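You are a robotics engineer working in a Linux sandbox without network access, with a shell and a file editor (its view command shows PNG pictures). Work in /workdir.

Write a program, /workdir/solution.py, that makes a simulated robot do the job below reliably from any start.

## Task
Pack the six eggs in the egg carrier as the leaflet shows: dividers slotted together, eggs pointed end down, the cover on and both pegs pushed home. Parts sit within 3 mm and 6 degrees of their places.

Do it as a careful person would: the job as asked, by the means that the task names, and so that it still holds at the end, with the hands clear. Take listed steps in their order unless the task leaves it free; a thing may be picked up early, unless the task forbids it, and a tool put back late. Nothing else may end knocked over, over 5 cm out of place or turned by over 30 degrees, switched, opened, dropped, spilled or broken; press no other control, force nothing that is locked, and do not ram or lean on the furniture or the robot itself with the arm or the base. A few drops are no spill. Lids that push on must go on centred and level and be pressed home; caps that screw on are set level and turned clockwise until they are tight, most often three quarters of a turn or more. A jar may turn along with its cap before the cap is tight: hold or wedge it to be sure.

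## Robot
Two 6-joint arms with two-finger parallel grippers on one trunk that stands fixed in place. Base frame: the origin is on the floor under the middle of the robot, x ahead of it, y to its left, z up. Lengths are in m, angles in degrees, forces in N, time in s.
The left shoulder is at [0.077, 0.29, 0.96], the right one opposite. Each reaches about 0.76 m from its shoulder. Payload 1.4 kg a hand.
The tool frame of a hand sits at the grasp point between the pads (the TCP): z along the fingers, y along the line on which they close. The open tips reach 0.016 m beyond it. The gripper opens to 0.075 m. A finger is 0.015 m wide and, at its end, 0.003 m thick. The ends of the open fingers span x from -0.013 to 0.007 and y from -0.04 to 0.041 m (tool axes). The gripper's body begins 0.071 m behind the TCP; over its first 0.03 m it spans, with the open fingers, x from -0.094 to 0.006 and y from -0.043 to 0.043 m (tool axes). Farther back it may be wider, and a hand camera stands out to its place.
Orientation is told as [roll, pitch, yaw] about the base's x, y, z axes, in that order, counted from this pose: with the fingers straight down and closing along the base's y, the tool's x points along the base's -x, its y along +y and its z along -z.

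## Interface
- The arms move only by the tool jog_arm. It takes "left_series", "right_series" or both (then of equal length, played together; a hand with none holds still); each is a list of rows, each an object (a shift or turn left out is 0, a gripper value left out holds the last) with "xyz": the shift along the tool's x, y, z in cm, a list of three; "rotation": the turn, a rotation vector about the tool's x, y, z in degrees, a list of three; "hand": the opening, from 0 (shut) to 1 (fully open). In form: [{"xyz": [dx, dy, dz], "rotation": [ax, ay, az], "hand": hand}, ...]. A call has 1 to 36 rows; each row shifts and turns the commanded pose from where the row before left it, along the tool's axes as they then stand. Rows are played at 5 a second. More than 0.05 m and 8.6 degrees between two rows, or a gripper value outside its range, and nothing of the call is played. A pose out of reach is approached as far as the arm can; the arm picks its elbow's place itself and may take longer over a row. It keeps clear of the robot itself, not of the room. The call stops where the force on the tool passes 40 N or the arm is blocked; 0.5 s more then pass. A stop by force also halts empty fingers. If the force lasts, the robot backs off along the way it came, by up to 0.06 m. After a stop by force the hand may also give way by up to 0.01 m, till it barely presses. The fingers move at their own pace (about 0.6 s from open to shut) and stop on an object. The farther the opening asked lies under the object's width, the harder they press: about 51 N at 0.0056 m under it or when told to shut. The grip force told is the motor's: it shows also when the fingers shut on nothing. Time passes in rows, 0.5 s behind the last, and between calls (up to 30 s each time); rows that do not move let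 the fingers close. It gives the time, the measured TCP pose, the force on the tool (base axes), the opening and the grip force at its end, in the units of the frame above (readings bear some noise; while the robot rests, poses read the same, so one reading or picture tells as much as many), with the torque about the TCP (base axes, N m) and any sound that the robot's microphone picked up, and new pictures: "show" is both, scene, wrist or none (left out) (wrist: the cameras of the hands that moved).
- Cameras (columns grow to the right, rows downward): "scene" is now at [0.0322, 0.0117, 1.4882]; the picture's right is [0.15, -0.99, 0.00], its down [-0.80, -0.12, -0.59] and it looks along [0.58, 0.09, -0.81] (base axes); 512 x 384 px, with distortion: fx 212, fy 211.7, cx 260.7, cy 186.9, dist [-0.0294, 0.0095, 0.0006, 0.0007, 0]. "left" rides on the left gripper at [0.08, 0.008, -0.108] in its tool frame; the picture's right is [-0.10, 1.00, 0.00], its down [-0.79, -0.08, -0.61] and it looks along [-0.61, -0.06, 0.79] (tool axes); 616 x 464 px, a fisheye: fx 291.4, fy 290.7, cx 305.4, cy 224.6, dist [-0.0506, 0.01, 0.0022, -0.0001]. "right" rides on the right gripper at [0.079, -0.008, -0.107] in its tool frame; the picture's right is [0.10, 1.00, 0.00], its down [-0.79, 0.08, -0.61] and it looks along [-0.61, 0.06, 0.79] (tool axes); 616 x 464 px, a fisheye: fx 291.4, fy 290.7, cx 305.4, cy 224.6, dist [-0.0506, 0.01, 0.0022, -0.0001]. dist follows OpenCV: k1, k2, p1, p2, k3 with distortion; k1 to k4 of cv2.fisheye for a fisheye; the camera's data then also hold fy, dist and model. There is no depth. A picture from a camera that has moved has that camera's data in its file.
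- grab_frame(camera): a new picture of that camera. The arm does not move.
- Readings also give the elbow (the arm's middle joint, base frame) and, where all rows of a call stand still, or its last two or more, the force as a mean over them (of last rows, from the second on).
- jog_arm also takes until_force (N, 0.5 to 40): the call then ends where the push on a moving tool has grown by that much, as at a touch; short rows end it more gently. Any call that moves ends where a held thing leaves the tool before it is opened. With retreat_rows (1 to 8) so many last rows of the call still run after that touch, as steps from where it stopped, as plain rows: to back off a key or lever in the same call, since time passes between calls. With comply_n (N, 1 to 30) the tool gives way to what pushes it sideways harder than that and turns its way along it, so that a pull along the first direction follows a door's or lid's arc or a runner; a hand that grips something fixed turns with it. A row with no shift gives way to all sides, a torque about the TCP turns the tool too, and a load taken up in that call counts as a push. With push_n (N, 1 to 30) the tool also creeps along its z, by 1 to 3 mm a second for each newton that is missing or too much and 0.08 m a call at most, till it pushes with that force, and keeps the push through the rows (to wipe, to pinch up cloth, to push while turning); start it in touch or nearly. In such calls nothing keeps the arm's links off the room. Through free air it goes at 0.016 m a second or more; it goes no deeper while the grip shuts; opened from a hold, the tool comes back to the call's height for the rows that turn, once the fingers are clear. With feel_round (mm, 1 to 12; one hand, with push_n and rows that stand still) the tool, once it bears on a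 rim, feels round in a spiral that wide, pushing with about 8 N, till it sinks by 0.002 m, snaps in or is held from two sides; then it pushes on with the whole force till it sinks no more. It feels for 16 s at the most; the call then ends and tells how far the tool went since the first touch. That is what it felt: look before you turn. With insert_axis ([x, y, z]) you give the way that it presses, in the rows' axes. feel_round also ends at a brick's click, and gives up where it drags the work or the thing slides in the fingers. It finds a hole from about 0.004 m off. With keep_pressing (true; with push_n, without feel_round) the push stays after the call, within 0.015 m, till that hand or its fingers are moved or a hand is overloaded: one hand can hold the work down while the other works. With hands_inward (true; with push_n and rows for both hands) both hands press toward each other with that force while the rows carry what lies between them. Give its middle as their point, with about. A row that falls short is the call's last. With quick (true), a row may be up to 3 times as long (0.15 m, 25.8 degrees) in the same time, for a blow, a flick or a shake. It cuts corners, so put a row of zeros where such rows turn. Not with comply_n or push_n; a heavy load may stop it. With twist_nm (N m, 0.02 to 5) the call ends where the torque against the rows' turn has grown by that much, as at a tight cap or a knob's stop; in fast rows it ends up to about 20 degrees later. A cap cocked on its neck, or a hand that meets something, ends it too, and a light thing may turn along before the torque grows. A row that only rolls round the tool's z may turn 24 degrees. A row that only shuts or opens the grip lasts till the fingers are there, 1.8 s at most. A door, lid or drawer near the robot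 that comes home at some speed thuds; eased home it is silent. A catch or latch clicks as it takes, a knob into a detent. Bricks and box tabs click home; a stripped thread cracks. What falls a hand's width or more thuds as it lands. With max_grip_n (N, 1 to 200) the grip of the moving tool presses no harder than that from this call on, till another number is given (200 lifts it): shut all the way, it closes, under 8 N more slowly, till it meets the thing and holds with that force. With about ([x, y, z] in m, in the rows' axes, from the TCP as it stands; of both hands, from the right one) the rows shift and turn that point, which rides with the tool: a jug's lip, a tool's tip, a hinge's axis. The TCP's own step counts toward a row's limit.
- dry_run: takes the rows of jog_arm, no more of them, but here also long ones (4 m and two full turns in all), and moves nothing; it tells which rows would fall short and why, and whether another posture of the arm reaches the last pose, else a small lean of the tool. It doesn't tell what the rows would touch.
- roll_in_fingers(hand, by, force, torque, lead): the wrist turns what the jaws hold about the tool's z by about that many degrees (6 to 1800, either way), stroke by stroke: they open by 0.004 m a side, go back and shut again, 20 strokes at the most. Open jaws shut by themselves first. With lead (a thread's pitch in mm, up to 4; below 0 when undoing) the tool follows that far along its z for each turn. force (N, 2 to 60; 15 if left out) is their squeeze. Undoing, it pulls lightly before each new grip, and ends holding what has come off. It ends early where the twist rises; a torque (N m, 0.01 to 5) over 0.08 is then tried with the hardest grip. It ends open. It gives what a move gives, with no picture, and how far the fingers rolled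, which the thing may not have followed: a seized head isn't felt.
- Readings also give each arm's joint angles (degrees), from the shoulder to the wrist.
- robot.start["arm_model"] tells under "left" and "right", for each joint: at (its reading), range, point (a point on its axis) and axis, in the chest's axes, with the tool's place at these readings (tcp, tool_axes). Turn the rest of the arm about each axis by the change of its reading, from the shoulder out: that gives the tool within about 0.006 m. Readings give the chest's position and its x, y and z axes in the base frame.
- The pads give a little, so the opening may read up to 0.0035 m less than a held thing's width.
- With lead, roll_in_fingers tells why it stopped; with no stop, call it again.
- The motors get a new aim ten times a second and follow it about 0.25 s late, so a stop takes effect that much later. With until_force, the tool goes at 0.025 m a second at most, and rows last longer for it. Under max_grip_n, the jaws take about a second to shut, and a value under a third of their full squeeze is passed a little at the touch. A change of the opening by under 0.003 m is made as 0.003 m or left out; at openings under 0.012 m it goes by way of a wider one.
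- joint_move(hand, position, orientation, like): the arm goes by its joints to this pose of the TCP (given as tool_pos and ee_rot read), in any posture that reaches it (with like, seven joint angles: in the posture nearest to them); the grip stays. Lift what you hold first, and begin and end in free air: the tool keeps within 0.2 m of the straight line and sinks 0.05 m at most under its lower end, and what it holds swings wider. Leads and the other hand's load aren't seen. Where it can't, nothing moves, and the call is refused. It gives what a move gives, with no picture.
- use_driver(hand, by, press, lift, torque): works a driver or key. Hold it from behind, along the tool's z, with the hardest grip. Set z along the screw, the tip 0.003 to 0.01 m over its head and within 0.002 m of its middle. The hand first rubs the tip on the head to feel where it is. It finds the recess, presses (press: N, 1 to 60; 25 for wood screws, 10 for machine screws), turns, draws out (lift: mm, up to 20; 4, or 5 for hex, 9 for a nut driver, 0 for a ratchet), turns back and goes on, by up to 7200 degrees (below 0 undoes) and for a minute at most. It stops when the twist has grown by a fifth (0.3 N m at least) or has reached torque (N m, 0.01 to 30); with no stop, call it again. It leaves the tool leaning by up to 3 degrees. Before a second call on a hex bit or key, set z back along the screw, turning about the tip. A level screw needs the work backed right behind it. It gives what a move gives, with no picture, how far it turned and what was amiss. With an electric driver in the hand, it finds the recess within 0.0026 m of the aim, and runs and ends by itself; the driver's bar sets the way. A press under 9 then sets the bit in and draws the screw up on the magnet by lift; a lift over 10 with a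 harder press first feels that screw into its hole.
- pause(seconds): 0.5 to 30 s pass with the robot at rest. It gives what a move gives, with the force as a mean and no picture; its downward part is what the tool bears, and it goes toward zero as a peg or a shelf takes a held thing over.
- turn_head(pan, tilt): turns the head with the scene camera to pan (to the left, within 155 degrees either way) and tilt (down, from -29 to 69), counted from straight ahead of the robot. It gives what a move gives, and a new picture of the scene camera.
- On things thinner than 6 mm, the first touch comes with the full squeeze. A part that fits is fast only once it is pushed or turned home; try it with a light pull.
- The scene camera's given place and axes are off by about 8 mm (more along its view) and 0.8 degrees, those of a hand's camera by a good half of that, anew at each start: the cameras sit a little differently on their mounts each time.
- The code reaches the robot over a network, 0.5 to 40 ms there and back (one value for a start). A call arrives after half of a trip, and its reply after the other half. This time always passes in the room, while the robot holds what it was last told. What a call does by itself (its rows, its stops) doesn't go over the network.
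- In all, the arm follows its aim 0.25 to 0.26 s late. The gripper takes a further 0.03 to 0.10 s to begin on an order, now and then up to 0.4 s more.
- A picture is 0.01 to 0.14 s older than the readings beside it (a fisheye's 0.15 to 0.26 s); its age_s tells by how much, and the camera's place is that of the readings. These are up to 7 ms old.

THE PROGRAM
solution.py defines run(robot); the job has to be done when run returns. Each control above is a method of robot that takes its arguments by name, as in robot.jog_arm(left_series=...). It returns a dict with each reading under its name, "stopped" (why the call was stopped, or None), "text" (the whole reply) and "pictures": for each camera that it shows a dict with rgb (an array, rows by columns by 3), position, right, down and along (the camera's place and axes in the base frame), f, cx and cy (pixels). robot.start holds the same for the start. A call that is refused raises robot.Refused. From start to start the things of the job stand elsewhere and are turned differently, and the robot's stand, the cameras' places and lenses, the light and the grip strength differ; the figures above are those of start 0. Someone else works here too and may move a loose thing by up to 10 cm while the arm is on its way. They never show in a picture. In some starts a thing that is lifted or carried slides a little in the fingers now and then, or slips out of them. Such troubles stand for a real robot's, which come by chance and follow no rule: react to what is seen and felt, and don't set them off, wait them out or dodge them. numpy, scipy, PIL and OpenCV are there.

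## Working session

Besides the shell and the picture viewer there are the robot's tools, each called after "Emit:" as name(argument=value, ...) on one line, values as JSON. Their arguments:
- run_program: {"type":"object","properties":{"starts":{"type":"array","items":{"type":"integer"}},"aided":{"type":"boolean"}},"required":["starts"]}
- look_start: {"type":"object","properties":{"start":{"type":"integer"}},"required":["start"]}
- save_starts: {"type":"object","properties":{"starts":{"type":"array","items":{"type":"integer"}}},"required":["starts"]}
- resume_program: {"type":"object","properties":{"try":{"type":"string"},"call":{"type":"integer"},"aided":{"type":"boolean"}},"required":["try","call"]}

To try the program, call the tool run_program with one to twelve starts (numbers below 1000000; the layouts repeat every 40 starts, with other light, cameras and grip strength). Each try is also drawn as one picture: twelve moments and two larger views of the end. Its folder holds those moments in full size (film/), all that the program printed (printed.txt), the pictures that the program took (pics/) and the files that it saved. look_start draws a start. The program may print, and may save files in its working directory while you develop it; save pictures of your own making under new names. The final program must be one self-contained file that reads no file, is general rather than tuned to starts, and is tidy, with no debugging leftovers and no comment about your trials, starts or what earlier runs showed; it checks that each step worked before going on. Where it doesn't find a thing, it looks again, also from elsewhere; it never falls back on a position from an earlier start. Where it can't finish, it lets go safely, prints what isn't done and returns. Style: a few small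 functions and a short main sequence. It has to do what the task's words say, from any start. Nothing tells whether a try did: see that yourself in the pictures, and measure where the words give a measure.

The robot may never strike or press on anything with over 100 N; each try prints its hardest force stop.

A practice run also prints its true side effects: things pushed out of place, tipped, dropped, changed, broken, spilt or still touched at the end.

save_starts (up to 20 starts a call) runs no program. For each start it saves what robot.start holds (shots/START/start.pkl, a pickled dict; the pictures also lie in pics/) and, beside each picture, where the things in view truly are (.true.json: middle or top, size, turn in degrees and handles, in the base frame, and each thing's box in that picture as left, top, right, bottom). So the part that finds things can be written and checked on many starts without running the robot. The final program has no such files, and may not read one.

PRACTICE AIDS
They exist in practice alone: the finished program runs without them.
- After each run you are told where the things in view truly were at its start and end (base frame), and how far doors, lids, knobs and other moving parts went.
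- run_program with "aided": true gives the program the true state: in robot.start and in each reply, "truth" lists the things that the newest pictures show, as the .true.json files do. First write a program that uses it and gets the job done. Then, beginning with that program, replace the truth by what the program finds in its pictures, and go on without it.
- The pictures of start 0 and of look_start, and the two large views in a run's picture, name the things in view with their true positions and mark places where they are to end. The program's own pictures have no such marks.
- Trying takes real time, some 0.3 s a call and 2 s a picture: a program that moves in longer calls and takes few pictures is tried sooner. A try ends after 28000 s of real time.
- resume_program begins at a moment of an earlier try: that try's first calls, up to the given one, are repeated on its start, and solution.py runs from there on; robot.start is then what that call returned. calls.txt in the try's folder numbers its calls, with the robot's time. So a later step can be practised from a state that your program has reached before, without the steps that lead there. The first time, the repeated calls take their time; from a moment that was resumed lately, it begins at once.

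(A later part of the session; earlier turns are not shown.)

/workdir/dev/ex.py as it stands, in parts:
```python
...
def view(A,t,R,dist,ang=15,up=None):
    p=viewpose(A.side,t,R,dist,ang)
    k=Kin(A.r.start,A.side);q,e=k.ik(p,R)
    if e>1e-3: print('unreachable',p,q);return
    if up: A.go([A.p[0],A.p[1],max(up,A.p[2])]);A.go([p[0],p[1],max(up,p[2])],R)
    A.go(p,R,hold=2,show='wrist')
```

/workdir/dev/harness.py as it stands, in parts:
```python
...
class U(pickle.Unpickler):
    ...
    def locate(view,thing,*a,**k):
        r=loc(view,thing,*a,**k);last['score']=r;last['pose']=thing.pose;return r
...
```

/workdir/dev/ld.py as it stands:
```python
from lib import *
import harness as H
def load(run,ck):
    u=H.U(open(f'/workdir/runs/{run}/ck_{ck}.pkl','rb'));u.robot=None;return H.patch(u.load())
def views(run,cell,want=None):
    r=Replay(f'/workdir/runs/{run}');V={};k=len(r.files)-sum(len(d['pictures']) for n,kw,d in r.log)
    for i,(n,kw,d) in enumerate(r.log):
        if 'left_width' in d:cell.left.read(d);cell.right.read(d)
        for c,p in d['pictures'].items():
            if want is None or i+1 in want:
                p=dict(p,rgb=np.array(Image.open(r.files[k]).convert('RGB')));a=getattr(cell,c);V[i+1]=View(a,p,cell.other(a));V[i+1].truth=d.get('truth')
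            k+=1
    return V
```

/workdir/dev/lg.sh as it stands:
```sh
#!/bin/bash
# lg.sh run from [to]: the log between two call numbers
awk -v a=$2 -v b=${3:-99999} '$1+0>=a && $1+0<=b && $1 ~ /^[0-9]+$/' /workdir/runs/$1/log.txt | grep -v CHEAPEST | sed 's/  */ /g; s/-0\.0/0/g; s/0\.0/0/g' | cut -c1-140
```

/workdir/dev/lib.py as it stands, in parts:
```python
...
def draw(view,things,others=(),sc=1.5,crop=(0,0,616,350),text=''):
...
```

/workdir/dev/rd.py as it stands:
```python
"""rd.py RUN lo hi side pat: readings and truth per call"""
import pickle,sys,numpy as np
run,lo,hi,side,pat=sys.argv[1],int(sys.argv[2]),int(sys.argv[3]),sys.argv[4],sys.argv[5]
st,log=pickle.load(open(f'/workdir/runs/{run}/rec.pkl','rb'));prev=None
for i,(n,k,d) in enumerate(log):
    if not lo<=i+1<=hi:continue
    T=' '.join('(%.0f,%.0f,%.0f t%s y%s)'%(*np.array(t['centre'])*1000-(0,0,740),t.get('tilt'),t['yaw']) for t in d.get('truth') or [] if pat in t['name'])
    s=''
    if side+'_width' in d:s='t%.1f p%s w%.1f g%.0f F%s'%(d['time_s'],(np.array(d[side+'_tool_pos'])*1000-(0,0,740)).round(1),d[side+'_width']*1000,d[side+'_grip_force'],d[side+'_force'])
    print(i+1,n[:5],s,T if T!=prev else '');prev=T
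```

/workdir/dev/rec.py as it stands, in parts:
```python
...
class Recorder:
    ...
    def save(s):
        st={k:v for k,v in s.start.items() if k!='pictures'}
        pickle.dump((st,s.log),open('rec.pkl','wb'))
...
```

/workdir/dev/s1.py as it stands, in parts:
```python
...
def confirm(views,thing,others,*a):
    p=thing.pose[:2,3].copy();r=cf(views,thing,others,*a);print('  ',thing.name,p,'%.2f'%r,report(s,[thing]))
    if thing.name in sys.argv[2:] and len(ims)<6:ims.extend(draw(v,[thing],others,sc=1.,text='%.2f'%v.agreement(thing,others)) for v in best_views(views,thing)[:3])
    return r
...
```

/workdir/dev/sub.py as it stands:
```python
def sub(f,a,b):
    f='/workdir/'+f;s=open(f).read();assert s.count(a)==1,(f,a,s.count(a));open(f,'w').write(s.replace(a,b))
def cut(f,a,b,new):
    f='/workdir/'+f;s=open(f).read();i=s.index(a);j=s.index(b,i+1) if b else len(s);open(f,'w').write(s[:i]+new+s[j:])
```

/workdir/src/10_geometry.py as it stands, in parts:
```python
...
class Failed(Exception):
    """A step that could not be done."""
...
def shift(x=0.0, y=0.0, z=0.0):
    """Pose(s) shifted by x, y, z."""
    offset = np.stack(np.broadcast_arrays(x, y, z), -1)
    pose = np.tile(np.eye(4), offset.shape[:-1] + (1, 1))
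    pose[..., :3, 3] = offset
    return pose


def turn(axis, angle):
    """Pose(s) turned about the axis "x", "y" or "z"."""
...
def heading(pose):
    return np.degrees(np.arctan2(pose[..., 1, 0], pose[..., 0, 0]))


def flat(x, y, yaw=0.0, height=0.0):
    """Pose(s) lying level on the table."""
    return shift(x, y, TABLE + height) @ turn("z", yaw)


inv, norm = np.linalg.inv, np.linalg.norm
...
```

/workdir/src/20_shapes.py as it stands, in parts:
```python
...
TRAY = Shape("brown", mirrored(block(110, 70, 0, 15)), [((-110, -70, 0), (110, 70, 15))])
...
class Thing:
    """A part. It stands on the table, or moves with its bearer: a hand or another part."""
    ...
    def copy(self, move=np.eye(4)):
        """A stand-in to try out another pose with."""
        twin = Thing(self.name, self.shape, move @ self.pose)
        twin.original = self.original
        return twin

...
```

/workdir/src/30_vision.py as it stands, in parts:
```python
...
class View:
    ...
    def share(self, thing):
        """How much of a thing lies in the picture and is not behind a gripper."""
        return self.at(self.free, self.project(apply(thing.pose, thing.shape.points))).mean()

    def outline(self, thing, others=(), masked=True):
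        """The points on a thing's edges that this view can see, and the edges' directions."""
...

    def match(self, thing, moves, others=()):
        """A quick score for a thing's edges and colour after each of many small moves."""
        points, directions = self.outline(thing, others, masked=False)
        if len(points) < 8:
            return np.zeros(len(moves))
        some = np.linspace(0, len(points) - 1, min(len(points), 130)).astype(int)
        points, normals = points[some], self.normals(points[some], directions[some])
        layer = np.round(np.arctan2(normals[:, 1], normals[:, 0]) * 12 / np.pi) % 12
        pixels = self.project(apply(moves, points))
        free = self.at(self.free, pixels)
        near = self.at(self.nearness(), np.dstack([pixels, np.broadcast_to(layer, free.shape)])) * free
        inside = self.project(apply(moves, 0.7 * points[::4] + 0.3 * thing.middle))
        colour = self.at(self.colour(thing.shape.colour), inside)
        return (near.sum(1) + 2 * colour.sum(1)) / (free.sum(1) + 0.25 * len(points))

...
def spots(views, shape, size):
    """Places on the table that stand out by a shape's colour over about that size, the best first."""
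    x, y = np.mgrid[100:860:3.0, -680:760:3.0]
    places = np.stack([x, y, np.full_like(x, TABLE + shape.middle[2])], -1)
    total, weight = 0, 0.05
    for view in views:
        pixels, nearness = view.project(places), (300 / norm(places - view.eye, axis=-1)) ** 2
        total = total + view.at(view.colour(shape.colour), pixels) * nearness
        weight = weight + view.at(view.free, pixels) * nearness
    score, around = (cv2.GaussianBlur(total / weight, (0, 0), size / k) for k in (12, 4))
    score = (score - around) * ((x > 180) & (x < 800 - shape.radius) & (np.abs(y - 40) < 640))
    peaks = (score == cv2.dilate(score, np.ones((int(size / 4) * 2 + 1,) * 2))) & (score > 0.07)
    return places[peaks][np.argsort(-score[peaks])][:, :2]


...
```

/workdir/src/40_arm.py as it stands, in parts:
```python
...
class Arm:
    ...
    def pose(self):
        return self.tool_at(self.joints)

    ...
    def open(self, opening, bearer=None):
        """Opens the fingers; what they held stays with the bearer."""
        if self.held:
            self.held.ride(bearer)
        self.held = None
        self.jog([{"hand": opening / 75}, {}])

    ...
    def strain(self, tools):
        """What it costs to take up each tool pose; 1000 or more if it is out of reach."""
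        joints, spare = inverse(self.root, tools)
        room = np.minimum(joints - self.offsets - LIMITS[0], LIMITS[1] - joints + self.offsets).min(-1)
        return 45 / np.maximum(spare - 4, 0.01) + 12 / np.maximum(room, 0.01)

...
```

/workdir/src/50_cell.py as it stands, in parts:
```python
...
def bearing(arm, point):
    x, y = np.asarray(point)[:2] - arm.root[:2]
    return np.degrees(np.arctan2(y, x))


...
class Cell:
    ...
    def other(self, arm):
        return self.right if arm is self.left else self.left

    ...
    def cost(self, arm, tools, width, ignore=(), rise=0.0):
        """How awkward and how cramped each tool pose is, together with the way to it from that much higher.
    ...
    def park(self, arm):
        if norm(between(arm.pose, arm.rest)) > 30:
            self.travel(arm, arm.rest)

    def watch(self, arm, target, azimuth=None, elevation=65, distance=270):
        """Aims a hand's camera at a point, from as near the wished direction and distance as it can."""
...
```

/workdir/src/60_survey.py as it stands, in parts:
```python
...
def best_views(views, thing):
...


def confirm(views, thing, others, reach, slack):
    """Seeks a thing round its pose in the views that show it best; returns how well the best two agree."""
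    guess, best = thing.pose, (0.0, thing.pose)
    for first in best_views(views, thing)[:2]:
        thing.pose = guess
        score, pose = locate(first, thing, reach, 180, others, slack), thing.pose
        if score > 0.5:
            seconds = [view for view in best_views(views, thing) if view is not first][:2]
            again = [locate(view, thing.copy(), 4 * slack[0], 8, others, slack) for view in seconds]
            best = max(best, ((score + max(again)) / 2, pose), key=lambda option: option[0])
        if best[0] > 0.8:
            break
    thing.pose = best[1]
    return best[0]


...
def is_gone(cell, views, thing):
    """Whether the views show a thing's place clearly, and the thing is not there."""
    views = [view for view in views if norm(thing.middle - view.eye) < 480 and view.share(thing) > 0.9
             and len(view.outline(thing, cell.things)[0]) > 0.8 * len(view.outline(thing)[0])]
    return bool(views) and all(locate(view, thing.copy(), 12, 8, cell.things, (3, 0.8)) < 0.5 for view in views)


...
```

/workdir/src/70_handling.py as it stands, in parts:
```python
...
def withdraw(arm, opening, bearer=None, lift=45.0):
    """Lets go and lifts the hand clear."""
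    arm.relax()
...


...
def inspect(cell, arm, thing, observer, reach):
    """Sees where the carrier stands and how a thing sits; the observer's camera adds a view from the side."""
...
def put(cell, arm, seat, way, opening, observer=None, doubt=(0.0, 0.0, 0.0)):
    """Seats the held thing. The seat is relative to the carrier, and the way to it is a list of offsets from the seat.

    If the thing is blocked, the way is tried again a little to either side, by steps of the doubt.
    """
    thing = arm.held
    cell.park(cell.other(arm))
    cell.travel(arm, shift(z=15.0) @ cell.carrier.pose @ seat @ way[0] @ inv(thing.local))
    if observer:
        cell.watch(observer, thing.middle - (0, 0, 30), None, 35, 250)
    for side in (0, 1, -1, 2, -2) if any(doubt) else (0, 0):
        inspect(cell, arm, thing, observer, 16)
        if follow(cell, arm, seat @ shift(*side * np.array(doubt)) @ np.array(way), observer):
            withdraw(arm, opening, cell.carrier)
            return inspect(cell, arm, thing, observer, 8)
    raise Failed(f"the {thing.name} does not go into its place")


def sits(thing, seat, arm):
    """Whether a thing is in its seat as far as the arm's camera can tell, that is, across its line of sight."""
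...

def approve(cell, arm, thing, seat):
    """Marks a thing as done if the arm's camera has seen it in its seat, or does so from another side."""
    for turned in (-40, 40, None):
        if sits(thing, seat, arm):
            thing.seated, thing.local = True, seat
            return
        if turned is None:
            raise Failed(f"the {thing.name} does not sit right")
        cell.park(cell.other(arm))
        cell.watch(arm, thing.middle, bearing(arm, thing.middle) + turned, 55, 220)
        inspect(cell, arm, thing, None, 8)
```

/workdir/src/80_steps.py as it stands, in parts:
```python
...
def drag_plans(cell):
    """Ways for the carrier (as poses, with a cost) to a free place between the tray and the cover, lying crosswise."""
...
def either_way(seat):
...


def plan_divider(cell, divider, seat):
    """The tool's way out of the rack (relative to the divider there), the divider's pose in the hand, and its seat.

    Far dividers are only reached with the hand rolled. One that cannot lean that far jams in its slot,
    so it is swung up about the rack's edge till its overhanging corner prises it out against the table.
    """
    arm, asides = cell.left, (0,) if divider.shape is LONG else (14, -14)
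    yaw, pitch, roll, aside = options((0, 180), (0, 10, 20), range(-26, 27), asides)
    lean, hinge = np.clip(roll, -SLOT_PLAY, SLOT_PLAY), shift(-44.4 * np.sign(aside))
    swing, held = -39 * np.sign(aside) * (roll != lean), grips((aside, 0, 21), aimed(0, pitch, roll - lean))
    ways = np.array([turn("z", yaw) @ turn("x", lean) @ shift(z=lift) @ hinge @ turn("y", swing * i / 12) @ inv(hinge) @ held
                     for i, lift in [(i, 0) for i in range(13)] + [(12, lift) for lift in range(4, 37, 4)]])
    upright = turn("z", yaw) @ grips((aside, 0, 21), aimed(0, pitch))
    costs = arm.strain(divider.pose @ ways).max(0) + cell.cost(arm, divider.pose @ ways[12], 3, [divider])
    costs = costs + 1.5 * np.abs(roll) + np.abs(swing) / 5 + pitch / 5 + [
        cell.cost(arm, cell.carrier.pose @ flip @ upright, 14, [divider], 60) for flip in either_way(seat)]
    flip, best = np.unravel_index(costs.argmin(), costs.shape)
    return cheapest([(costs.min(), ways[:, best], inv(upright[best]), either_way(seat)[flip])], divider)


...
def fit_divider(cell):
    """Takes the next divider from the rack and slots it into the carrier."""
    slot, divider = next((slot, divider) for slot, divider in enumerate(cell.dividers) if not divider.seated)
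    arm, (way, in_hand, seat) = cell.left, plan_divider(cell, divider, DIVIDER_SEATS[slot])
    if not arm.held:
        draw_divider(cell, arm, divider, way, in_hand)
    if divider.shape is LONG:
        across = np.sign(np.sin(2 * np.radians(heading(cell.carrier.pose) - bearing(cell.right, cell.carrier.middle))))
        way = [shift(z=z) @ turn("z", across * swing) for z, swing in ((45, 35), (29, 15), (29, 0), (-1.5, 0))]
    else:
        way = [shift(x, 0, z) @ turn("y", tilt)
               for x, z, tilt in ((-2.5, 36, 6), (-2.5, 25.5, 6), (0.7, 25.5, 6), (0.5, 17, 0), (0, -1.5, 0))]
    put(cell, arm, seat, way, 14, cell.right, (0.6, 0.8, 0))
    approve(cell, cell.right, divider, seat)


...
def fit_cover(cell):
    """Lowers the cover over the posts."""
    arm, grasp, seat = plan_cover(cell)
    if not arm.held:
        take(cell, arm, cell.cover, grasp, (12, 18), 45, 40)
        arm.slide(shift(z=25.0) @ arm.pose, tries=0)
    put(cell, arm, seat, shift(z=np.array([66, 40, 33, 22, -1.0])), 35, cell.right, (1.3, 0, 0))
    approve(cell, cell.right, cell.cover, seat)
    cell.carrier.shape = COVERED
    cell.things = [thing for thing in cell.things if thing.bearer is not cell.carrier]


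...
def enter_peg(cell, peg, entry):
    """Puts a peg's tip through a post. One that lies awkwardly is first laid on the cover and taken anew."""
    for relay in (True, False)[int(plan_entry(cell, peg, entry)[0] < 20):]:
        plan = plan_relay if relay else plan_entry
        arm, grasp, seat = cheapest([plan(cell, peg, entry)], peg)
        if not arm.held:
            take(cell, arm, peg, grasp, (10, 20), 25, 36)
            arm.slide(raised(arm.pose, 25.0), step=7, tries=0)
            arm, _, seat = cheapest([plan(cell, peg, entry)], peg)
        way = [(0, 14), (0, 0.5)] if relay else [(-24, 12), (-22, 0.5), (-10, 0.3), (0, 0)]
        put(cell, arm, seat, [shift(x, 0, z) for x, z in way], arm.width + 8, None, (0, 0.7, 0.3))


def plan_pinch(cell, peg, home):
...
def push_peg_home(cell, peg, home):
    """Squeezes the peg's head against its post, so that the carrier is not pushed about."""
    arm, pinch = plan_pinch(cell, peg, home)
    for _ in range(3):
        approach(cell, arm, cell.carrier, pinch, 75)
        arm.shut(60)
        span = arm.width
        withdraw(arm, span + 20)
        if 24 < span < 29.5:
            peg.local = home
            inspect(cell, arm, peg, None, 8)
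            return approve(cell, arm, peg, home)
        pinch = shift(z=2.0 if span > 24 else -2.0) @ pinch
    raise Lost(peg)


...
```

```bash
cd /workdir && dev/lg.sh 036_start16 640 690 | cut -c1-125; python3 dev/rd.py 036_start16 672 684 left brown | cut -c1-330; python3 - <<'E'
import pickle
st,log=pickle.load(open('/workdir/runs/036_start16/rec.pkl','rb'))
for c in (680,681):print({k:v for k,v in log[c-1][2].items() if k not in('truth','pictures')}); print(len(log[c-1][1]['left_series']))
E
```

```text
 643 slide l 4 calls way [0.3 -1.2 -10.8] err [0 -0.4 0.1 0 0.2 0.1] lead [0.4 -1.4 -1.4]
 645 see l carrier 0.91 moved [-0.2 -0.7 -0.2 0.1 0 0]
 645 => egg [0.6 -31.1 6.1] ypr [15.2 0.1 0.2] grip [13.4 -0.3 41.0] F [-1.4 0.1 0.3]
 654 slide l 7 calls way [0 0 45.0] err [2.0 0.7 2.2 -0.1 -0.3 0.2] lead [0.7 -1.3 1.6]
 656 see l carrier 0.90 moved [0 0.3 -0.2 -0.2 0.1 0]
 656 see l egg 0.74 moved [0 -0.9 -0.5 0 0 0]
 656 => egg [0 -31.2 5.7] ypr [15.2 0 0.2] F [0.4 -0.1 -0.5]
 656 APPROVE egg
 656 CHECKPOINT 8
 656 ##### egg 4 of 6
 656 APPROACH egg
 657 travel l [364.1 -89.1 833.0] q [-52. 45. 75. 39. 1. -1.]
 659 see l egg 0.71 moved [-1.8 -3.6 7.5 0.3 -0.4 -1.1]
 665 slide l 6 calls way [1.0 -10 -24.1] err [0.7 -0.2 -0.4 0.1 0.1 0] lead [1.4 -2.9 -1.7]
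 667 see l egg 0.67 moved [0 -0.4 -0.1 -0.1 0 0]
 672 slide l 5 calls way [1.7 -3.5 -21.1] err [-0.4 0 0.4 0.1 -0.1 -0.1] lead [-0.9 -2.4 -2.4]
 674 see l egg 0.68 moved [-0.5 0.2 0.6 -0.1 0 0]
 676 shut l 42.0
 679 slide l 3 calls way [0 0 20] err [0.6 2.0 -1.8 0.5 0.2 0.1] lead [1.8 -4.6 6.9]
 679 PUT
 680 FAILED in travel : the left arm was stopped: stopped in row 12 (left hand): the held thing left the tool; the commanded 
 680 RECOVER
 681 shut l 0
 690 slide l 7 calls way [0 0 45.0] err [-0.2 -0.4 0.7 0.1 -0.1 -0.1] lead [-1.0 -1.5 2.7]
 690 REFIND egg
672 jog_a t654.3 p[372.5 -97.   48.3] w60.5 g0 F[-0.5, 2.5, 1.1] (368,202,34 t2 y-58.0) (305,202,34 t1 y-15.0) (367,140,34 t0 y11.0) (372,-100,34 t0 y-90.0) (297,-175,34 t0 y-90.0) (372,-175,34 t0 y-90.0)
673 pause t655.4 p[372.4 -97.1  48.5] w60.5 g0 F[-0.3, 1.4, -0.6] 
674 grab_  
675 jog_a t656.3 p[372.3 -96.1  48.3] w60.5 g0 F[2.2, -1.2, 0.2] 
676 jog_a t658.8 p[371.7 -94.7  47.1] w42.0 g12 F[2.3, -1.6, -0.1] 
677 jog_a t659.5 p[370.8 -94.   49.7] w42.0 g11 F[5.9, -6.7, -2.2] (368,202,34 t2 y-58.0) (305,202,34 t1 y-15.0) (367,140,34 t0 y11.0) (372,-99,36 t0 y-90.0) (297,-175,34 t0 y-90.0) (372,-175,34 t0 y-90.0)
678 jog_a t660.3 p[369.2 -90.3  55.9] w42.0 g11 F[-0.5, 1.9, -1.5] (368,202,34 t2 y-58.0) (305,202,34 t1 y-15.0) (367,140,34 t0 y11.0) (369,-96,42 t1 y-90.0) (297,-175,34 t0 y-90.0) (372,-175,34 t0 y-90.0)
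679 jog_a t661.0 p[372.3 -92.8  65.3] w42.0 g11 F[-2.0, 2.9, -2.1] (368,202,34 t2 y-58.0) (305,202,34 t1 y-15.0) (367,140,34 t0 y11.0) (372,-99,52 t0 y-90.0) (297,-175,34 t0 y-90.0) (372,-175,34 t0 y-90.0)
680 jog_a t664.7 p[364.4  27.4 184.3] w19.0 g0 F[-3.4, 2.4, -1.4] (368,202,34 t2 y-58.0) (305,202,34 t1 y-15.0) (367,140,34 t0 y11.0) (4653,-9096,-60712 t13 y-86.0) (297,-175,34 t0 y-90.0) (372,-175,34 t0 y-90.0)
681 jog_a t666.0 p[364.6  27.7 184.6] w0.0 g32 F[-0.5, 0.7, 0.2] 
682 jog_a t666.8 p[364.6  27.7 184.6] w0.0 g32 F[0.6, 0.1, -0.4] 
683 jog_a t668.1 p[364.6  28.  184.7] w54.3 g0 F[-0.8, 1.6, -0.2] 
684 jog_a t668.9 p[363.7  29.8 187.8] w54.3 g0 F[-3.0, 2.5, -2.2] 
{'stopped': 'stopped in row 12 (left hand): the held thing left the tool; the commanded pose is now the measured one', 'time_s': 664.7, 'left_tool_pos': [0.3644, 0.0274, 0.9243], 'left_ee_rot': [1.2, -19.5, -50.4], 'left_force': [-3.4, 2.4, -1.4], 'left_ft_torque': [0.02, 0.01, 0.06], 'left_width': 0.019, 'left_grip_force': 0.0, 'left_joint angles': [42.0, 22.3, 0.0, 90.2, 48.0, 88.4, -7.9], 'left_elbow': [0.1488, 0.219, 1.2042], 'right_tool_pos': [0.2607, -0.3186, 0.9875], 'right_ee_rot': [0.5, -11.7, 1.2], 'right_force': [0.5, 0.4, -0.4], 'right_ft_torque': [0.05, 0.02, 0.0], 'right_width': 0.075, 'right_grip_force': 0.1, 'right_joint angles': [-5.4, -16.5, 0.0, 116.0, 69.0, 88.2, -6.4], 'right_elbow': [0.005, -0.295, 1.2129], "left joints allow a turn about the tool's z of": [110.0, -130.0], 'chest position': [0.0001, -0.0, 0.96], 'chest axes': [[1.0, 0.0, 0.0], [0.0, 1.0, 0.0], [0.0, 0.0, 1.0]], 'head pan, tilt': [28.6, 61.6], 'heard': 'crash', 'stopped in row 12 (left hand)': 'the held thing left the tool; the commanded pose is now the measured one'}
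22
{'stopped': None, 'time_s': 666.0, 'left_tool_pos': [0.3646, 0.0277, 0.9246], 'left_ee_rot': [1.2, -19.5, -50.2], 'left_force': [-0.5, 0.7, 0.2], 'left_mean force': [-0.22, -0.7, 0.0], 'left_ft_torque': [-0.02, 0.0, -0.03], 'left_width': 0.0, 'left_grip_force': 32.1, 'left_joint angles': [42.0, 22.3, 0.0, 90.2, 48.0, 88.5, -7.7], 'left_elbow': [0.1492, 0.2199, 1.2039], 'right_tool_pos': [0.2607, -0.3187, 0.9875], 'right_ee_rot': [0.5, -11.7, 1.1], 'right_force': [-0.2, 0.2, 0.6], 'right_mean force': [0.04, 0.13, 0.09], 'right_ft_torque': [0.04, 0.01, 0.03], 'right_width': 0.075, 'right_grip_force': 0.1, 'right_joint angles': [-5.4, -16.5, 0.0, 116.0, 69.0, 88.2, -6.4], 'right_elbow': [0.005, -0.295, 1.2129], "left joints allow a turn about the tool's z of": [110.0, -130.0], 'chest position': [0.0001, -0.0, 0.96], 'chest axes': [[1.0, 0.0, 0.0], [0.0, 1.0, 0.0], [0.0, 0.0, 1.0]], 'head pan, tilt': [28.6, 61.6]}
4
```

```bash
cd /workdir && dev/lg.sh 036_start13 505 545 | cut -c1-125; python3 dev/rd.py 036_start13 517 528 left brown | cut -c1-130; for a in "13 1262 1290" "14 1260 1285" "18 1066 1090"; do set -- $a; dev/lg.sh 036_start$1 $2 $3 | grep -v slide| cut -c1-125;  python3 dev/rd.py 036_start$1 $2 $3 none peg | grep "(" | head -5; done; dev/lg.sh 036_start14 765 790 | cut -c1-125
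```

```text
 512 slide l 9 calls way [-0.9 -0.8 -11.6] err [0.7 -0.1 0.1 -0.1 -0.1 -0.2] lead [-2.5 4.3 -1.4]
 514 see l carrier 0.85 moved [0.1 0.5 -0.6 0 -0.1 0]
 514 => egg [61.3 -31.7 6.6] ypr [-67.7 0 -0.1] grip [11.8 -0.3 41.2] F [0.8 0 0]
 523 slide l 7 calls way [0 0 45.0] err [-0.1 0 -0.2 0.1 -0.1 -0.1] lead [2.7 1.8 4.9]
 525 see l carrier 0.90 moved [0.1 -0.1 0.8 0.1 0.2 0]
 525 see l egg 0.29 moved [-0.6 2.7 0.1 0 0 0]
 525 FAILED in inspect : the egg is not where it was
 525 RECOVER
 532 slide l 6 calls way [-5.7 5.0 38.5] err [0 0.6 0.1 -0.1 -0.1 0.2] lead [2.0 3.0 6.0]
 532 REFIND egg
 533 travel l [387.7 191.7 975.2] q [-18. 8. 97. 58. -10. -31.]
 536 travel l [371.3 129.5 975.2] q [-30. 11. 93. 59. 11. 39.]
 538 APPROACH egg
 539 travel l [428.6 153.0 839.2] q [-23. 31. 97. 39. -6. -27.]
 541 see l egg 0.79 moved [-0.8 3.9 -0.1 0.1 0 0.8]
517 jog_a t493.4 p[428.3 143.8  52.1] w51.0 g0 F[1.0, -0.6, -1.7] (434,149,34 t1 y-68.0) (472,-75,34 t0 y-90.0) (397,-150,34 t0 y-
518 jog_a t494.1 p[430.1 143.9  64.1] w51.0 g0 F[-0.3, -0.1, -1.7] 
519 jog_a t494.8 p[430.6 145.2  69.9] w51.0 g0 F[-2.7, 1.2, -0.2] 
520 jog_a t495.5 p[430.6 145.4  76.8] w51.0 g0 F[0.6, -0.5, -1.4] 
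521 jog_a t496.2 p[429.9 144.2  82.9] w51.0 g0 F[0.1, 0.6, -2.4] 
522 jog_a t496.9 p[431.1 145.5  90.8] w51.0 g0 F[-1.5, 0.4, -1.2] 
523 jog_a t497.6 p[430.6 145.2  96.4] w51.0 g0 F[0.2, -0.5, -0.8] 
524 pause t498.6 p[430.6 145.2  96.3] w51.0 g0 F[0.2, 0.4, 0.1] 
525 grab_  
526 jog_a t499.5 p[430.1 143.5  95.7] w51.0 g0 F[-0.9, 0.3, 1.9] 
527 jog_a t500.2 p[427.9 142.5  97.8] w51.0 g0 F[2.1, -1.7, -0.1] 
528 jog_a t500.9 p[425.6 144.6 105.5] w51.0 g0 F[0.3, 0.7, -0.8] 
1265 see r carrier 0.73 moved [-1.9 -0.9 0.3 -0.1 0.3 0.1]
1265 see r peg 0.93 moved [0.6 -0.3 0 0 0 -0.8]
1265 => peg [-96.3 -0.6 78.0] ypr [-0.8 0 0] F [-1.3 0.1 -0.9]
1265 APPROVE peg
1265 CHECKPOINT 14
1265 ##### peg 2 of 2
1265 APPROACH peg
1266 travel r [596.5 -55.5 851.0] q [25. 48. 72. 18. -1. -1.]
1268 see r peg 0.90 moved [4.7 4.0 -2.0 -0.1 -0.2 1.1]
1269 travel r [624.1 -44.3 802.3] q [25. 60. 62. 15. -2. -1.]
1271 see r peg 0.13 moved [5.9 -17.9 -16.7 0 0 0]
1271 FAILED in approach : the peg is not where it was
1271 RECOVER
1278 REFIND peg
1279 travel r [544.3 -43.9 916.5] q [ 30. 44. 62. 41. -12. -18.]
1282 travel r [568.3 -100.8 916.5] q [20. 43. 63. 42. 9. 16.]
1284 APPROACH peg
1285 travel r [584.9 -77.7 839.0] q [23. 51. 66. 28. -1. -1.]
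1287 see r peg 0.91 moved [-0.4 3.0 0.1 -0.4 -0.6 0.2]
1288 travel r [579.2 -84.5 806.8] q [23. 52. 70. 25. 2. 5.]
1290 see r peg 0.89 moved [3.5 -1.3 -2.2 -0.2 -0.5 0]
1262 jog_a  (658,-28,10 t0 y-156.0) (402,-10,88 t0 y-90.0)
1269 jog_a  (621,-59,10 t0 y-152.0) (402,-10,88 t0 y-90.0)
1270 pause  (611,-69,10 t0 y-151.0) (402,-10,88 t0 y-90.0)
1265 see r carrier 0.83 moved [1.1 -3.3 -0.4 0 -0.1 -0.2]
1265 see r peg 0.90 moved [1.4 -0.1 0.5 0 0 0.1]
1265 => peg [-96.1 -1.4 78.5] ypr [0.1 0 0] F [-0.6 -0.4 -1.8]
1265 APPROVE peg
1265 CHECKPOINT 14
1265 ##### peg 2 of 2
1265 APPROACH peg
1266 travel r [436.9 -118.3 808.5] q [ 24. 33. 100. 30. 16. 43.]
1268 see r peg 0.11 moved [26.7 42.7 -33.0 -0.5 -0.2 20.4]
1268 FAILED in approach : the peg is not where it was
1268 RECOVER
1275 REFIND peg
1276 travel r [362.6 -109.3 951.8] q [ 33. 13. 96. 57. -10. -37.]
1279 travel r [387.9 -178.8 951.8] q [19. 11. 98. 56. 11. 34.]
1281 APPROACH peg
1282 travel r [398.2 -192.2 851.7] q [ 18. 17. 114. 31. 1. -1.]
1284 see r peg 0.91 moved [2.2 0.1 -4.7 -0.2 -0.4 -0.2]
1285 travel r [399.2 -172.3 810.1] q [ 27. 20. 123. 16. -24. -49.]
1260 jog_a  (434,-120,10 t0 y68.0) (339,-10,88 t0 y-90.0)
1266 jog_a  (415,-173,10 t0 y68.0) (339,-10,88 t0 y-90.0)
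1267 pause  (408,-193,10 t0 y64.0) (339,-10,88 t0 y-90.0)
1070 see l cover 0.89 moved [0.1 0.8 -0.5 -0.1 0.4 0.1]
1070 see r carrier 0.63 moved [1.0 0.1 -0.3 0 0 0.1]
1070 => cover [1.2 0 43.5] ypr [-0.2 0.1 0] F [-0.8 -0.1 -0.2]
1070 APPROVE cover
1070 CHECKPOINT 13
1070 ##### peg 1 of 2
1070 APPROACH peg
1071 travel l [260 420 990] q [ 26. -5. 107. 73. -4. -27.]
1072 travel r [435.4 -238.2 814.2] q [ 10. 29. 108. 30. -10. -31.]
1074 see r peg 07 moved [29.8 10.7 17.1 0.6 0.6 20.9]
1074 FAILED in approach : the peg is not where it was
1074 RECOVER
1081 REFIND peg
1082 travel r [395.2 -192.8 950.2] q [ 17. 17. 93. 62. -10. -39.]
1085 travel r [395.2 -261.2 950.2] q [ 5. 14. 96. 61. 11. 30.]
1087 APPROACH peg
1088 travel r [455.1 -140.5 813.5] q [ 22. 37. 93. 36. -12. -37.]
1090 see r peg 0.94 moved [3.2 1.2 -2.3 0 -1.2 0.5]
1066 jog_a  (526,-134,10 t0 y37.0) (452,-225,10 t0 y-109.0)
1072 jog_a  (526,-134,10 t0 y37.0) (464,-168,10 t0 y-105.0)
1073 pause  (526,-134,10 t0 y37.0) (472,-128,10 t0 y-104.0)
 771 slide r 7 calls way [0 0 45.0] err [-0.2 -0.7 0.4 0 0 0] lead [-0.1 3.1 4.7]
 773 see r carrier 0.92 moved [0 -0.5 0.6 -0.2 0.2 -0.2]
 773 see r egg 0.83 moved [-2.2 -0.1 -0.7 0 -0.1 0]
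 773 => egg [0.1 30.3 5.9] ypr [-15.3 -0.3 -0.1] F [0.4 -0.3 -1.1]
 773 APPROVE egg
 773 CHECKPOINT 9
 773 ##### egg 5 of 6
 773 APPROACH egg
 774 travel r [260 -320 990] q [ -5. -15. 115. 70. 2. 5.]
 774 FAILED in travel : no clear way for the left arm
 774 RECOVER
 774 APPROACH egg
 774 FAILED in travel : no clear way for the left arm
 774 RECOVER
 774 APPROACH egg
 775 travel r [242.0 -242.3 835.2] q [ 12. -14. 151. 32. 19. 59.]
 777 see r egg 0.74 moved [0 4.8 0.6 0.1 0.1 0]
 784 slide r 7 calls way [1.4 10.9 -28.0] err [0.3 0.3 0.5 -0.1 0 0.2] lead [0.2 0.2 -1.2]
 786 see r egg 0.74 moved [-0.3 -0.2 0.5 0 0 0]
```

```bash
cd /workdir && dev/lg.sh 036_start17 0 50 | tail -30 | cut -c1-200; tail -3 runs/036_start17/log.txt | cut -c1-400; cat > /tmp/t.py <<'E'
import sys;sys.path.insert(0,'/workdir/dev')
from ld import *
cell=load('036_start17',1)
for t in cell.things:print(t.name,t.pose[:3,3].round(),heading(t.pose).round())
print([(round(c,1),p[-1][:2,3].round(),heading(p[-1]).round()) for c,p in drag_plans(cell)][:4]);print([a.offsets.round(1) for a in cell.arms])
E
python3 /tmp/t.py
```

```text
 0 ##### finding the parts
 1 travel r [260 -320 990] q [ -5. -15. 114. 71. 1. 5.]
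 2 travel l [290 420 1000] q [ 27. -4. 103. 70. -5. -26.]
 5 travel l [370 400 990] q [ 21. -5. 109. 48. -10. -19.]
 8 travel l [400 160 1000] q [-24. 1. 102. 46. 7. 12.]
 11 travel l [290 130 1000] q [-36. 2. 98. 70. 5. 25.]
 14 travel l [260 420 990] q [ 29. -8. 108. 71. -4. -28.]
 15 travel r [280 -130 1000] q [ 36. 1. 98. 73. -5. -36.]
 18 travel r [400 -110 1000] q [ 33. 6. 96. 47. -15. -24.]
 21 travel r [400 -310 990] q [ -2. -6. 112. 41. 1. 2.]
 24 travel r [290 -320 1000] q [ -5. -10. 109. 70. 1. 4.]
 27 travel r [488.6 -47.9 914.7] q [ 21. 49. 52. 76. 13. -100.]
 31 travel r [426.1 14.5 914.7] q [ 50. 45. 62. 71. -13. 101.]
 34 travel r [260 -320 990] q [ -5. -15. 114. 71. 1. 6.]
 35 travel l [424.5 -17.4 907.5] q [ -50. 44. 63. 70. 14. -101.]
 39 travel l [490.7 44.0 907.5] q [-21. 51. 52. 75. -14. 100.]
 41 dec[0 0 0] car[454.0 -2.1 740] cov[322.0 318.1 740] tra[137.4 -97.9 740] rac[511.8 292.0 740] div[461.8 292.2 748.0] div[511.8 292.0 748
 41 CHECKPOINT 1
 41 ##### bringing the carrier near
 41 RECOVER
 41 RECOVER
 41 RECOVER
 41 RECOVER
 41 RECOVER
 41 RECOVER
 41 RECOVER
 41 ##### finish
 42 travel l [260 420 990] q [ 28. -11. 112. 68. -2. -28.]
  41  RECOVER
  41  ##### finish
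  42  travel l [260.0 420.0 990.0] q [ 28. -11. 112.  68.  -2. -28.]
deck [0. 0. 0.] 0.0
carrier [454.  -2. 740.] 62.0
cover [322. 318. 740.] -82.0
tray [137. -98. 740.] 90.0
rack [512. 292. 740.] -90.0
divider [462. 292. 748.] -90.0
divider [512. 292. 748.] -90.0
divider [562. 292. 748.] -90.0
egg [ 298. -226.  743.] 0.0
egg [ 297. -380.  742.] 0.0
egg [ 369. -228.  742.] -0.0
egg [ 298. -303.  741.] -0.0
egg [ 373. -304.  741.] -0.0
egg [ 372. -380.  742.] -0.0
peg [ 522. -249.  739.] 61.0
peg [ 528. -331.  740.] 19.0
[(np.float64(6000.5), array([330., 142.]), np.float64(90.0)), (np.float64(6000.7), array([330., 142.]), np.float64(90.0)), (np.float64(6000.7), array([330., 142.]), np.float64(90.0)), (np.float64(6000.7), array([330., 142.]), np.float64(90.0))]
[array([ 0.8,  0.5,  0.4,  2. , -3.3, -0.3]), array([-0.4,  0.1, -0. , -1.3,  0.5,  3.1])]
```

```bash
cd /workdir && cat dev/s1.py; cat > /tmp/t.py <<'E'
import sys;sys.path.insert(0,'/workdir/dev')
from ld import *
run='036_start17';cell=load(run,1)
V=list(views(run,cell,range(1,42)).values())
print(spots(V,TRAY,130)[:7]);others=[t for t in cell.things if t.name in('deck','carrier','cover')]
print([a.white for a in cell.arms])
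T=Thing('tray',TRAY,flat(335,-300,90));ims=[]
for t in (T,cell.tray):
  for v in best_views(V,t)[:3]:
    c=t.copy();s=locate(v,c,12,8,others,(3,.8));print(s,v.share(t),c.pose[:3,3].round());ims.append(draw(v,[c],others,sc=1.0,text='%.2f'%s))
Image.fromarray(np.vstack([np.hstack(ims[:3]),np.hstack(ims[3:])])).save('pics/m.png')
for x,y in spots(V,TRAY,130)[:7]:
    t=Thing('tray',TRAY,flat(x,y));print(x,y,confirm(V,t,others,78,(3,.8)),t.pose[:3,3].round())
E
python3 /tmp/t.py; sed -n 1,60p src/20_shapes.py
```

```text
"""replay the survey of a run offline, with discover traced"""
from lib import *
import lib
from rec import *
from t6 import report
run=sys.argv[1];s=int(run.split('start')[1])%40
R=Replay('/workdir/runs/'+run);cell=Cell(R);ims=[]
cf=lib.confirm
def confirm(views,thing,others,*a):
    p=thing.pose[:2,3].copy();r=cf(views,thing,others,*a);print('  ',thing.name,p,'%.2f'%r,report(s,[thing]))
    if thing.name in sys.argv[2:] and len(ims)<6:ims.extend(draw(v,[thing],others,sc=1.,text='%.2f'%v.agreement(thing,others)) for v in best_views(views,thing)[:3])
    return r
lib.confirm=confirm
cb=lib.calibrate
def calibrate(*a):r=cb(*a);print('calib',r,report(s,cell.things[1:]),cell.left.offsets,cell.right.offsets);return r
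lib.calibrate=calibrate
sc=lib.scan;N=[0]
def scan(*a):
    N[0]+=1
    if N[0]>2:raise Ended('rescan')
    return sc(*a)
lib.scan=scan
try:survey(cell)
except (Ended,Failed) as e:print(e)
if ims:sheet(ims,3)
[[ 499.  292.]
 [ 325. -365.]
 [ 328.  679.]
 [ 181. -104.]]
[array([186.86, 162.04, 126.92], dtype=float32), array([206.55, 181.37, 142.27], dtype=float32)]
0.8893280632411067 1.0 [ 335. -304.  738.]
0.6743100337911263 1.0 [ 336. -302.  737.]
0.6851637826121857 1.0 [ 334. -307.  741.]
0.6558520181693283 0.5338541666666666 [138. -99. 741.]
0.4513888888888889 0.5208333333333334 [ 138. -101.  740.]
0.92 0.3567708333333333 [138. -87. 739.]
499.0 292.0 0.0 [499. 292. 740.]
325.0 -365.0 0.7848422369247023 [ 334. -306.  742.]
328.0 679.0 0.0 [328. 679. 740.]
181.0 -104.0 0.7919695019441492 [138. -99. 741.]


# ---------------------------------------------------------------- shapes

# Mean and spread of (log red/green, log green/blue, log green), relative to the table top.
COLOURS = {
    "wood": ((0.125, 0.22, -0.3), (0.06, 0.095, 0.9)),
    "egg": ((0.29, 0.27, -0.4), (0.07, 0.10, 0.7)),
    "red": ((0.75, 0.0, -1.0), (0.25, 0.20, 1.0)),
    "brown": ((0.27, 0.04, -1.0), (0.12, 0.11, 0.6)),
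    "dark": ((0.05, -0.04, -1.1), (0.30, 0.14, 0.55)),
}


def along(line, spacing):
    """Evenly spaced points on a polyline, and its direction at each."""
    points, directions = [], []
    for a, b in zip(np.array(line[:-1], float), np.array(line[1:], float)):
        count = max(1, round(norm(b - a) / spacing))
        points.append(a + (np.arange(count)[:, None] + 0.5) / count * (b - a))
        directions.append(np.tile((b - a) / norm(b - a), (count, 1)))
    return np.concatenate(points), np.concatenate(directions)


def mirrored(items, signs=((1, 1), (1, -1), (-1, 1), (-1, -1))):
    """Polylines or boxes (pairs of corners) together with their mirror images in x and y."""
    return [np.array(item, float) * (sx, sy, 1) for item in items for sx, sy in signs]


def circle(x, y, z, radius):
    return [(x + radius * np.cos(a), y + radius * np.sin(a), z) for a in np.linspace(0, 2 * np.pi, 21)]


def block(x, y, bottom, top):
    """The edges of one quarter of a centred box."""
    return [[(0, y, z), (x, y, z), (x, 0, z)] for z in (bottom, top)] + [[(x, y, bottom), (x, y, top)]]


class Shape:
    """A part's edges, and boxes that fill it. The origin is the middle of its underside."""

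    rounding = 0.0

    def __init__(self, colour, lines, boxes, spacing=4.0, symmetry=180):
        self.colour, self.lines, self.symmetry = colour, lines, symmetry
        self.points, self.directions = map(np.concatenate, zip(*(along(line, spacing) for line in lines)))
        self.boxes = np.unique(np.sort(np.array(boxes, float), axis=1), axis=0)
        self.middle = (self.points.min(0) + self.points.max(0)) / 2
        self.radius = norm(self.points[:, :2], axis=1).max()

    def edges(self, eye):
        return self.points, self.directions


class EggShape:
    """An egg standing on its pointed end; its only edge is its outline."""

    colour, symmetry, rounding, radius, middle = "egg", 0, 21.5, 21.5, np.array([0.0, 0.0, 29.0])
    boxes = np.array([[(0.0, 0.0, 23.0), (0.0, 0.0, 34.5)]])
```

View /workdir/pics/m.png

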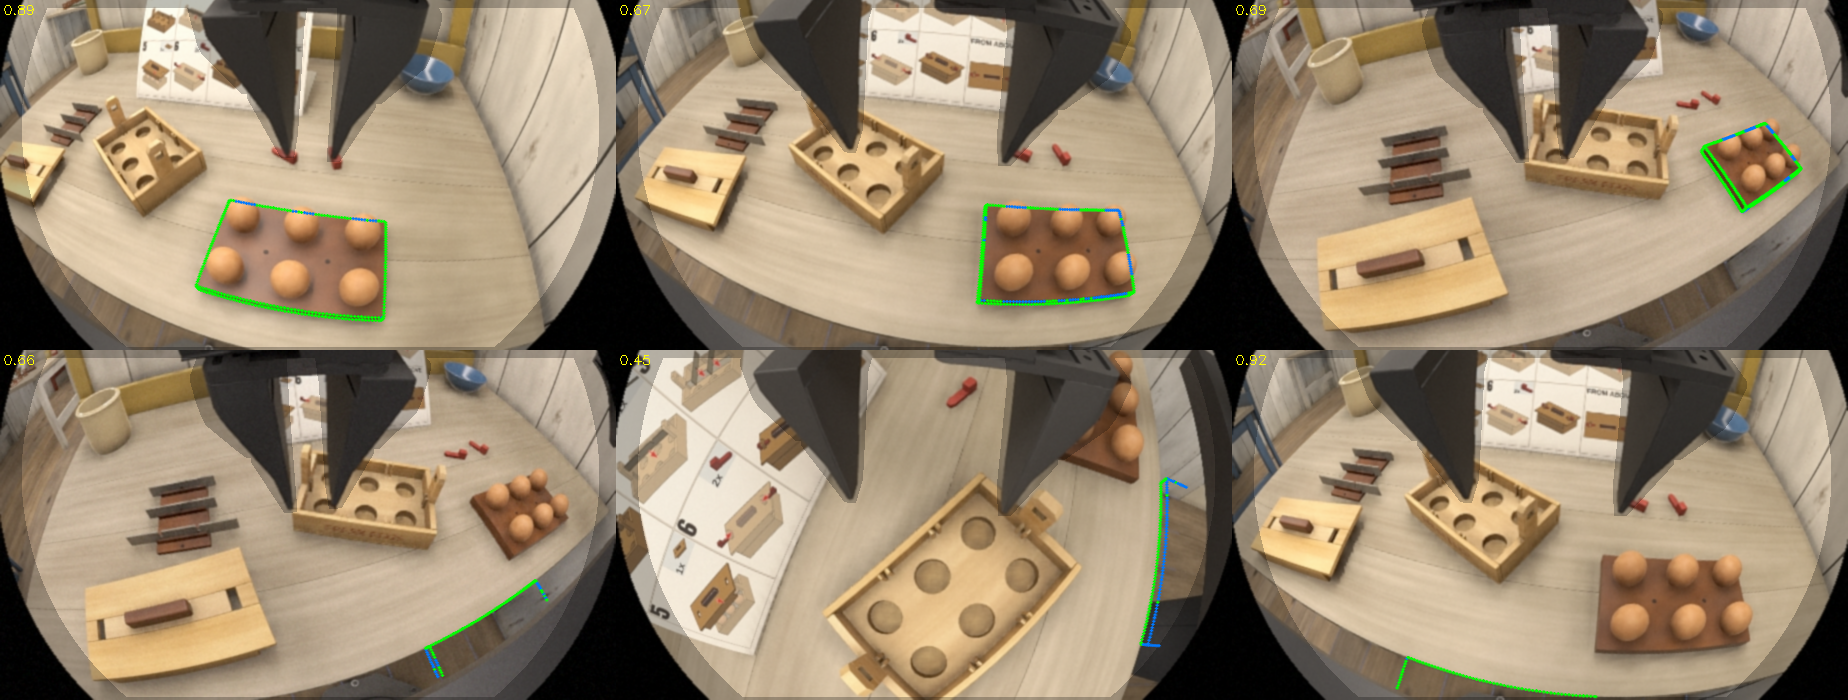

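```bash
cd /workdir && python3 - <<'E'
import sys;sys.path.insert(0,'/workdir/dev')
from sub import *
sub('src/30_vision.py','''    def match(self, thing, moves, others=()):''','''    def shows(self, thing, others=()):
        """How much of a thing's outline is in plain view."""
        return len(self.outline(thing, others)[0]) / (len(self.outline(thing, masked=False)[0]) + 1)

    def match(self, thing, moves, others=()):''')
sub('src/60_survey.py','''        if score > 0.5:
            seconds''','''        if score > 0.5 and pose[0, 3] > TABLE_EDGE and first.shows(thing, others) > 0.5:
            seconds''')
sub('src/60_survey.py','''    views = [view for view in views if norm(thing.middle - view.eye) < 480 and view.share(thing) > 0.9
             and len(view.outline(thing, cell.things)[0]) > 0.8 * len(view.outline(thing)[0])]''','''    views = [view for view in views if norm(thing.middle - view.eye) < 480 and view.shows(thing, cell.things) > 0.75]''')
sub('src/30_vision.py','((x > 180) & ','((x > TABLE_EDGE) & ')
cut('src/70_handling.py','def approve(',None,'''def approve(cell, arm, thing, seat, observer=None):
    """Marks a thing as done once a camera has seen it in its seat; looks from other sides while that is in doubt."""
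    judge = observer or arm
    for turned in (0, -40, 40):
        if turned:
            arm, observer = judge, None
            cell.park(cell.other(arm))
            cell.watch(arm, thing.middle, bearing(arm, thing.middle) + turned, 55, 220)
        try:
            inspect(cell, arm, thing, observer, 8)
        except Lost as lost:
            if lost.thing is not thing or turned > 0:
                raise
            continue
        if sits(thing, seat, judge):
            thing.seated, thing.local = True, seat
            return
    raise Failed(f"the {thing.name} does not sit right")
''')
sub('src/70_handling.py','''            withdraw(arm, opening, cell.carrier)
            return inspect(cell, arm, thing, observer, 8)
''','''            return withdraw(arm, opening, cell.carrier)
''')
sub('src/80_steps.py','approve(cell, cell.right, divider, seat)','approve(cell, arm, divider, seat, cell.right)')
sub('src/80_steps.py','approve(cell, cell.right, cell.cover, seat)','approve(cell, arm, cell.cover, seat, cell.right)')
sub('src/80_steps.py','''            inspect(cell, arm, peg, None, 8)
            return approve''','''            return approve''')
sub('src/80_steps.py','''arm.width + 8, None, (0, 0.7, 0.3))
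''','''arm.width + 8, None, (0, 0.7, 0.3))
        inspect(cell, arm, peg, None, 8)
''')
sub('src/80_steps.py','''def plan_divider(cell, divider, seat):''','''def divider_way(cell, divider):
    """The way into a divider's seat. The long one swings in past the posts; a short one enters one groove first."""
    if divider.shape is LONG:
        across = np.sign(np.sin(2 * np.radians(heading(cell.carrier.pose) - bearing(cell.right, cell.carrier.middle))))
        return shift(z=np.array([45, 29, 29, -1.5])) @ turn("z", across * np.array([35, 15, 0, 0.0]))
    x, z, tilt = np.array([(-2.5, 36, 6), (-2.5, 25.5, 6), (0.7, 25.5, 6), (0.5, 17, 0), (0, -1.5, 0)]).T
    return shift(x, 0, z) @ turn("y", tilt)


def plan_divider(cell, divider, seat):''')
sub('src/80_steps.py','''    costs = costs + 1.5 * np.abs(roll) + np.abs(swing) / 5 + pitch / 5 + [
        cell.cost(arm, cell.carrier.pose @ flip @ upright, 14, [divider], 60) for flip in either_way(seat)]
''','''    seats, entry = cell.carrier.pose @ either_way(seat), divider_way(cell, divider)[0] @ turn("y", 4.0)
    costs = costs + 1.5 * np.abs(roll) + np.abs(swing) / 5 + pitch / 5 + [
        cell.cost(arm, flip @ upright, 14, [divider], 60) + arm.strain(flip @ entry @ upright) / 2 for flip in seats]
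''')
cut('src/80_steps.py','''    if divider.shape is LONG:
        across = np.sign(np.sin(2 * np.radians(heading(cell.carrier.pose) - bearing(cell.right, cell.carrier.middle))))
        way =''','    approve(cell, arm, divider','''    put(cell, arm, seat, divider_way(cell, divider), 14, cell.right, (0.6, 0.8, 0))
''')
sub('src/40_arm.py','12 / np.maximum(room, 0.01)','14 / np.maximum(room - 1, 0.01)')
E
cat src/10_geometry.py | head -40; cat dev/a3.py; python3 - <<'E'
import pickle,glob,numpy as np
for f in sorted(glob.glob('/workdir/runs/0[23]*/rec.pkl')):
    st,log=pickle.load(open(f,'rb'))
    for i,(n,k,d) in enumerate(log):
        if (d.get('stopped') and 'left the tool' in d['stopped']) or d.get('heard'):print(f.split('/')[3],i+1,d.get('time_s'),d.get('stopped','') and d['stopped'][:50],d.get('heard'))
E
```

```text
"""Packs six eggs in the egg carrier: dividers, eggs, cover, pegs.

Lengths are in mm and angles in degrees. A pose is a 4 x 4 matrix in the base frame.
"""
from itertools import product

import cv2
import numpy as np
from scipy.optimize import least_squares
from scipy.spatial.transform import Rotation

TABLE = 740.0


class Failed(Exception):
    """A step that could not be done."""


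# ---------------------------------------------------------------- poses

def shift(x=0.0, y=0.0, z=0.0):
    """Pose(s) shifted by x, y, z."""
    offset = np.stack(np.broadcast_arrays(x, y, z), -1)
    pose = np.tile(np.eye(4), offset.shape[:-1] + (1, 1))
    pose[..., :3, 3] = offset
    return pose


def turn(axis, angle):
    """Pose(s) turned about the axis "x", "y" or "z"."""
    i, j = {"x": (1, 2), "y": (2, 0), "z": (0, 1)}[axis]
    angle = np.radians(angle)
    pose = np.tile(np.eye(4), angle.shape + (1, 1))
    pose[..., i, i] = pose[..., j, j] = np.cos(angle)
    pose[..., j, i], pose[..., i, j] = np.sin(angle), -np.sin(angle)
    return pose


def to_pose(step):
    """Pose of a shift and a rotation vector."""
from t7 import *
for s in [0,4,5,1,7,34,2,38]:
  for dx in(-14,0,12):
    cell=fake_cell(s);C=cell.carrier;C.pose=plan_drag(cell)[3][-1];r=[];cell.left.root=cell.left.root+(dx,0,3)
    D=[Thing('divider',a,b,cell.rack) for a,b in RACK_SLOTS];cell.rack.shape=RACK;cell.things+=D
    for d,seat in zip(D,DIVIDER_SEATS):
        w,ih,se=plan_divider(cell,d,seat);g=w[0];r.append('r%d p%d>%d a%d y%d sp%.0f'%(*np.degrees(np.arcsin(g[[1,0],2])).round(),np.degrees(np.arcsin(w[-1][0,2])),(g@shift(*PAD))[0,3],np.sign((d.pose@g)[1,0]),inverse(cell.left.root,d.pose@w)[1].min()))
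        d.bearer=C;d.local=se
    print(s,dx,cell.rack.pose[:2,3].round(),*r,sep='  ')
022_start4 38 395.8 stopped in row 22 (left hand): the held thing left None
024_start4 52 404.8 stopped in row 19 (left hand): the held thing left None
028_start4 50 404.4 stopped in row 8 (left hand): the held thing left  None
029_start4 44 397.6 stopped in row 5 (left hand): the held thing left  None
036_start16 680 664.7 stopped in row 12 (left hand): the held thing left crash
```

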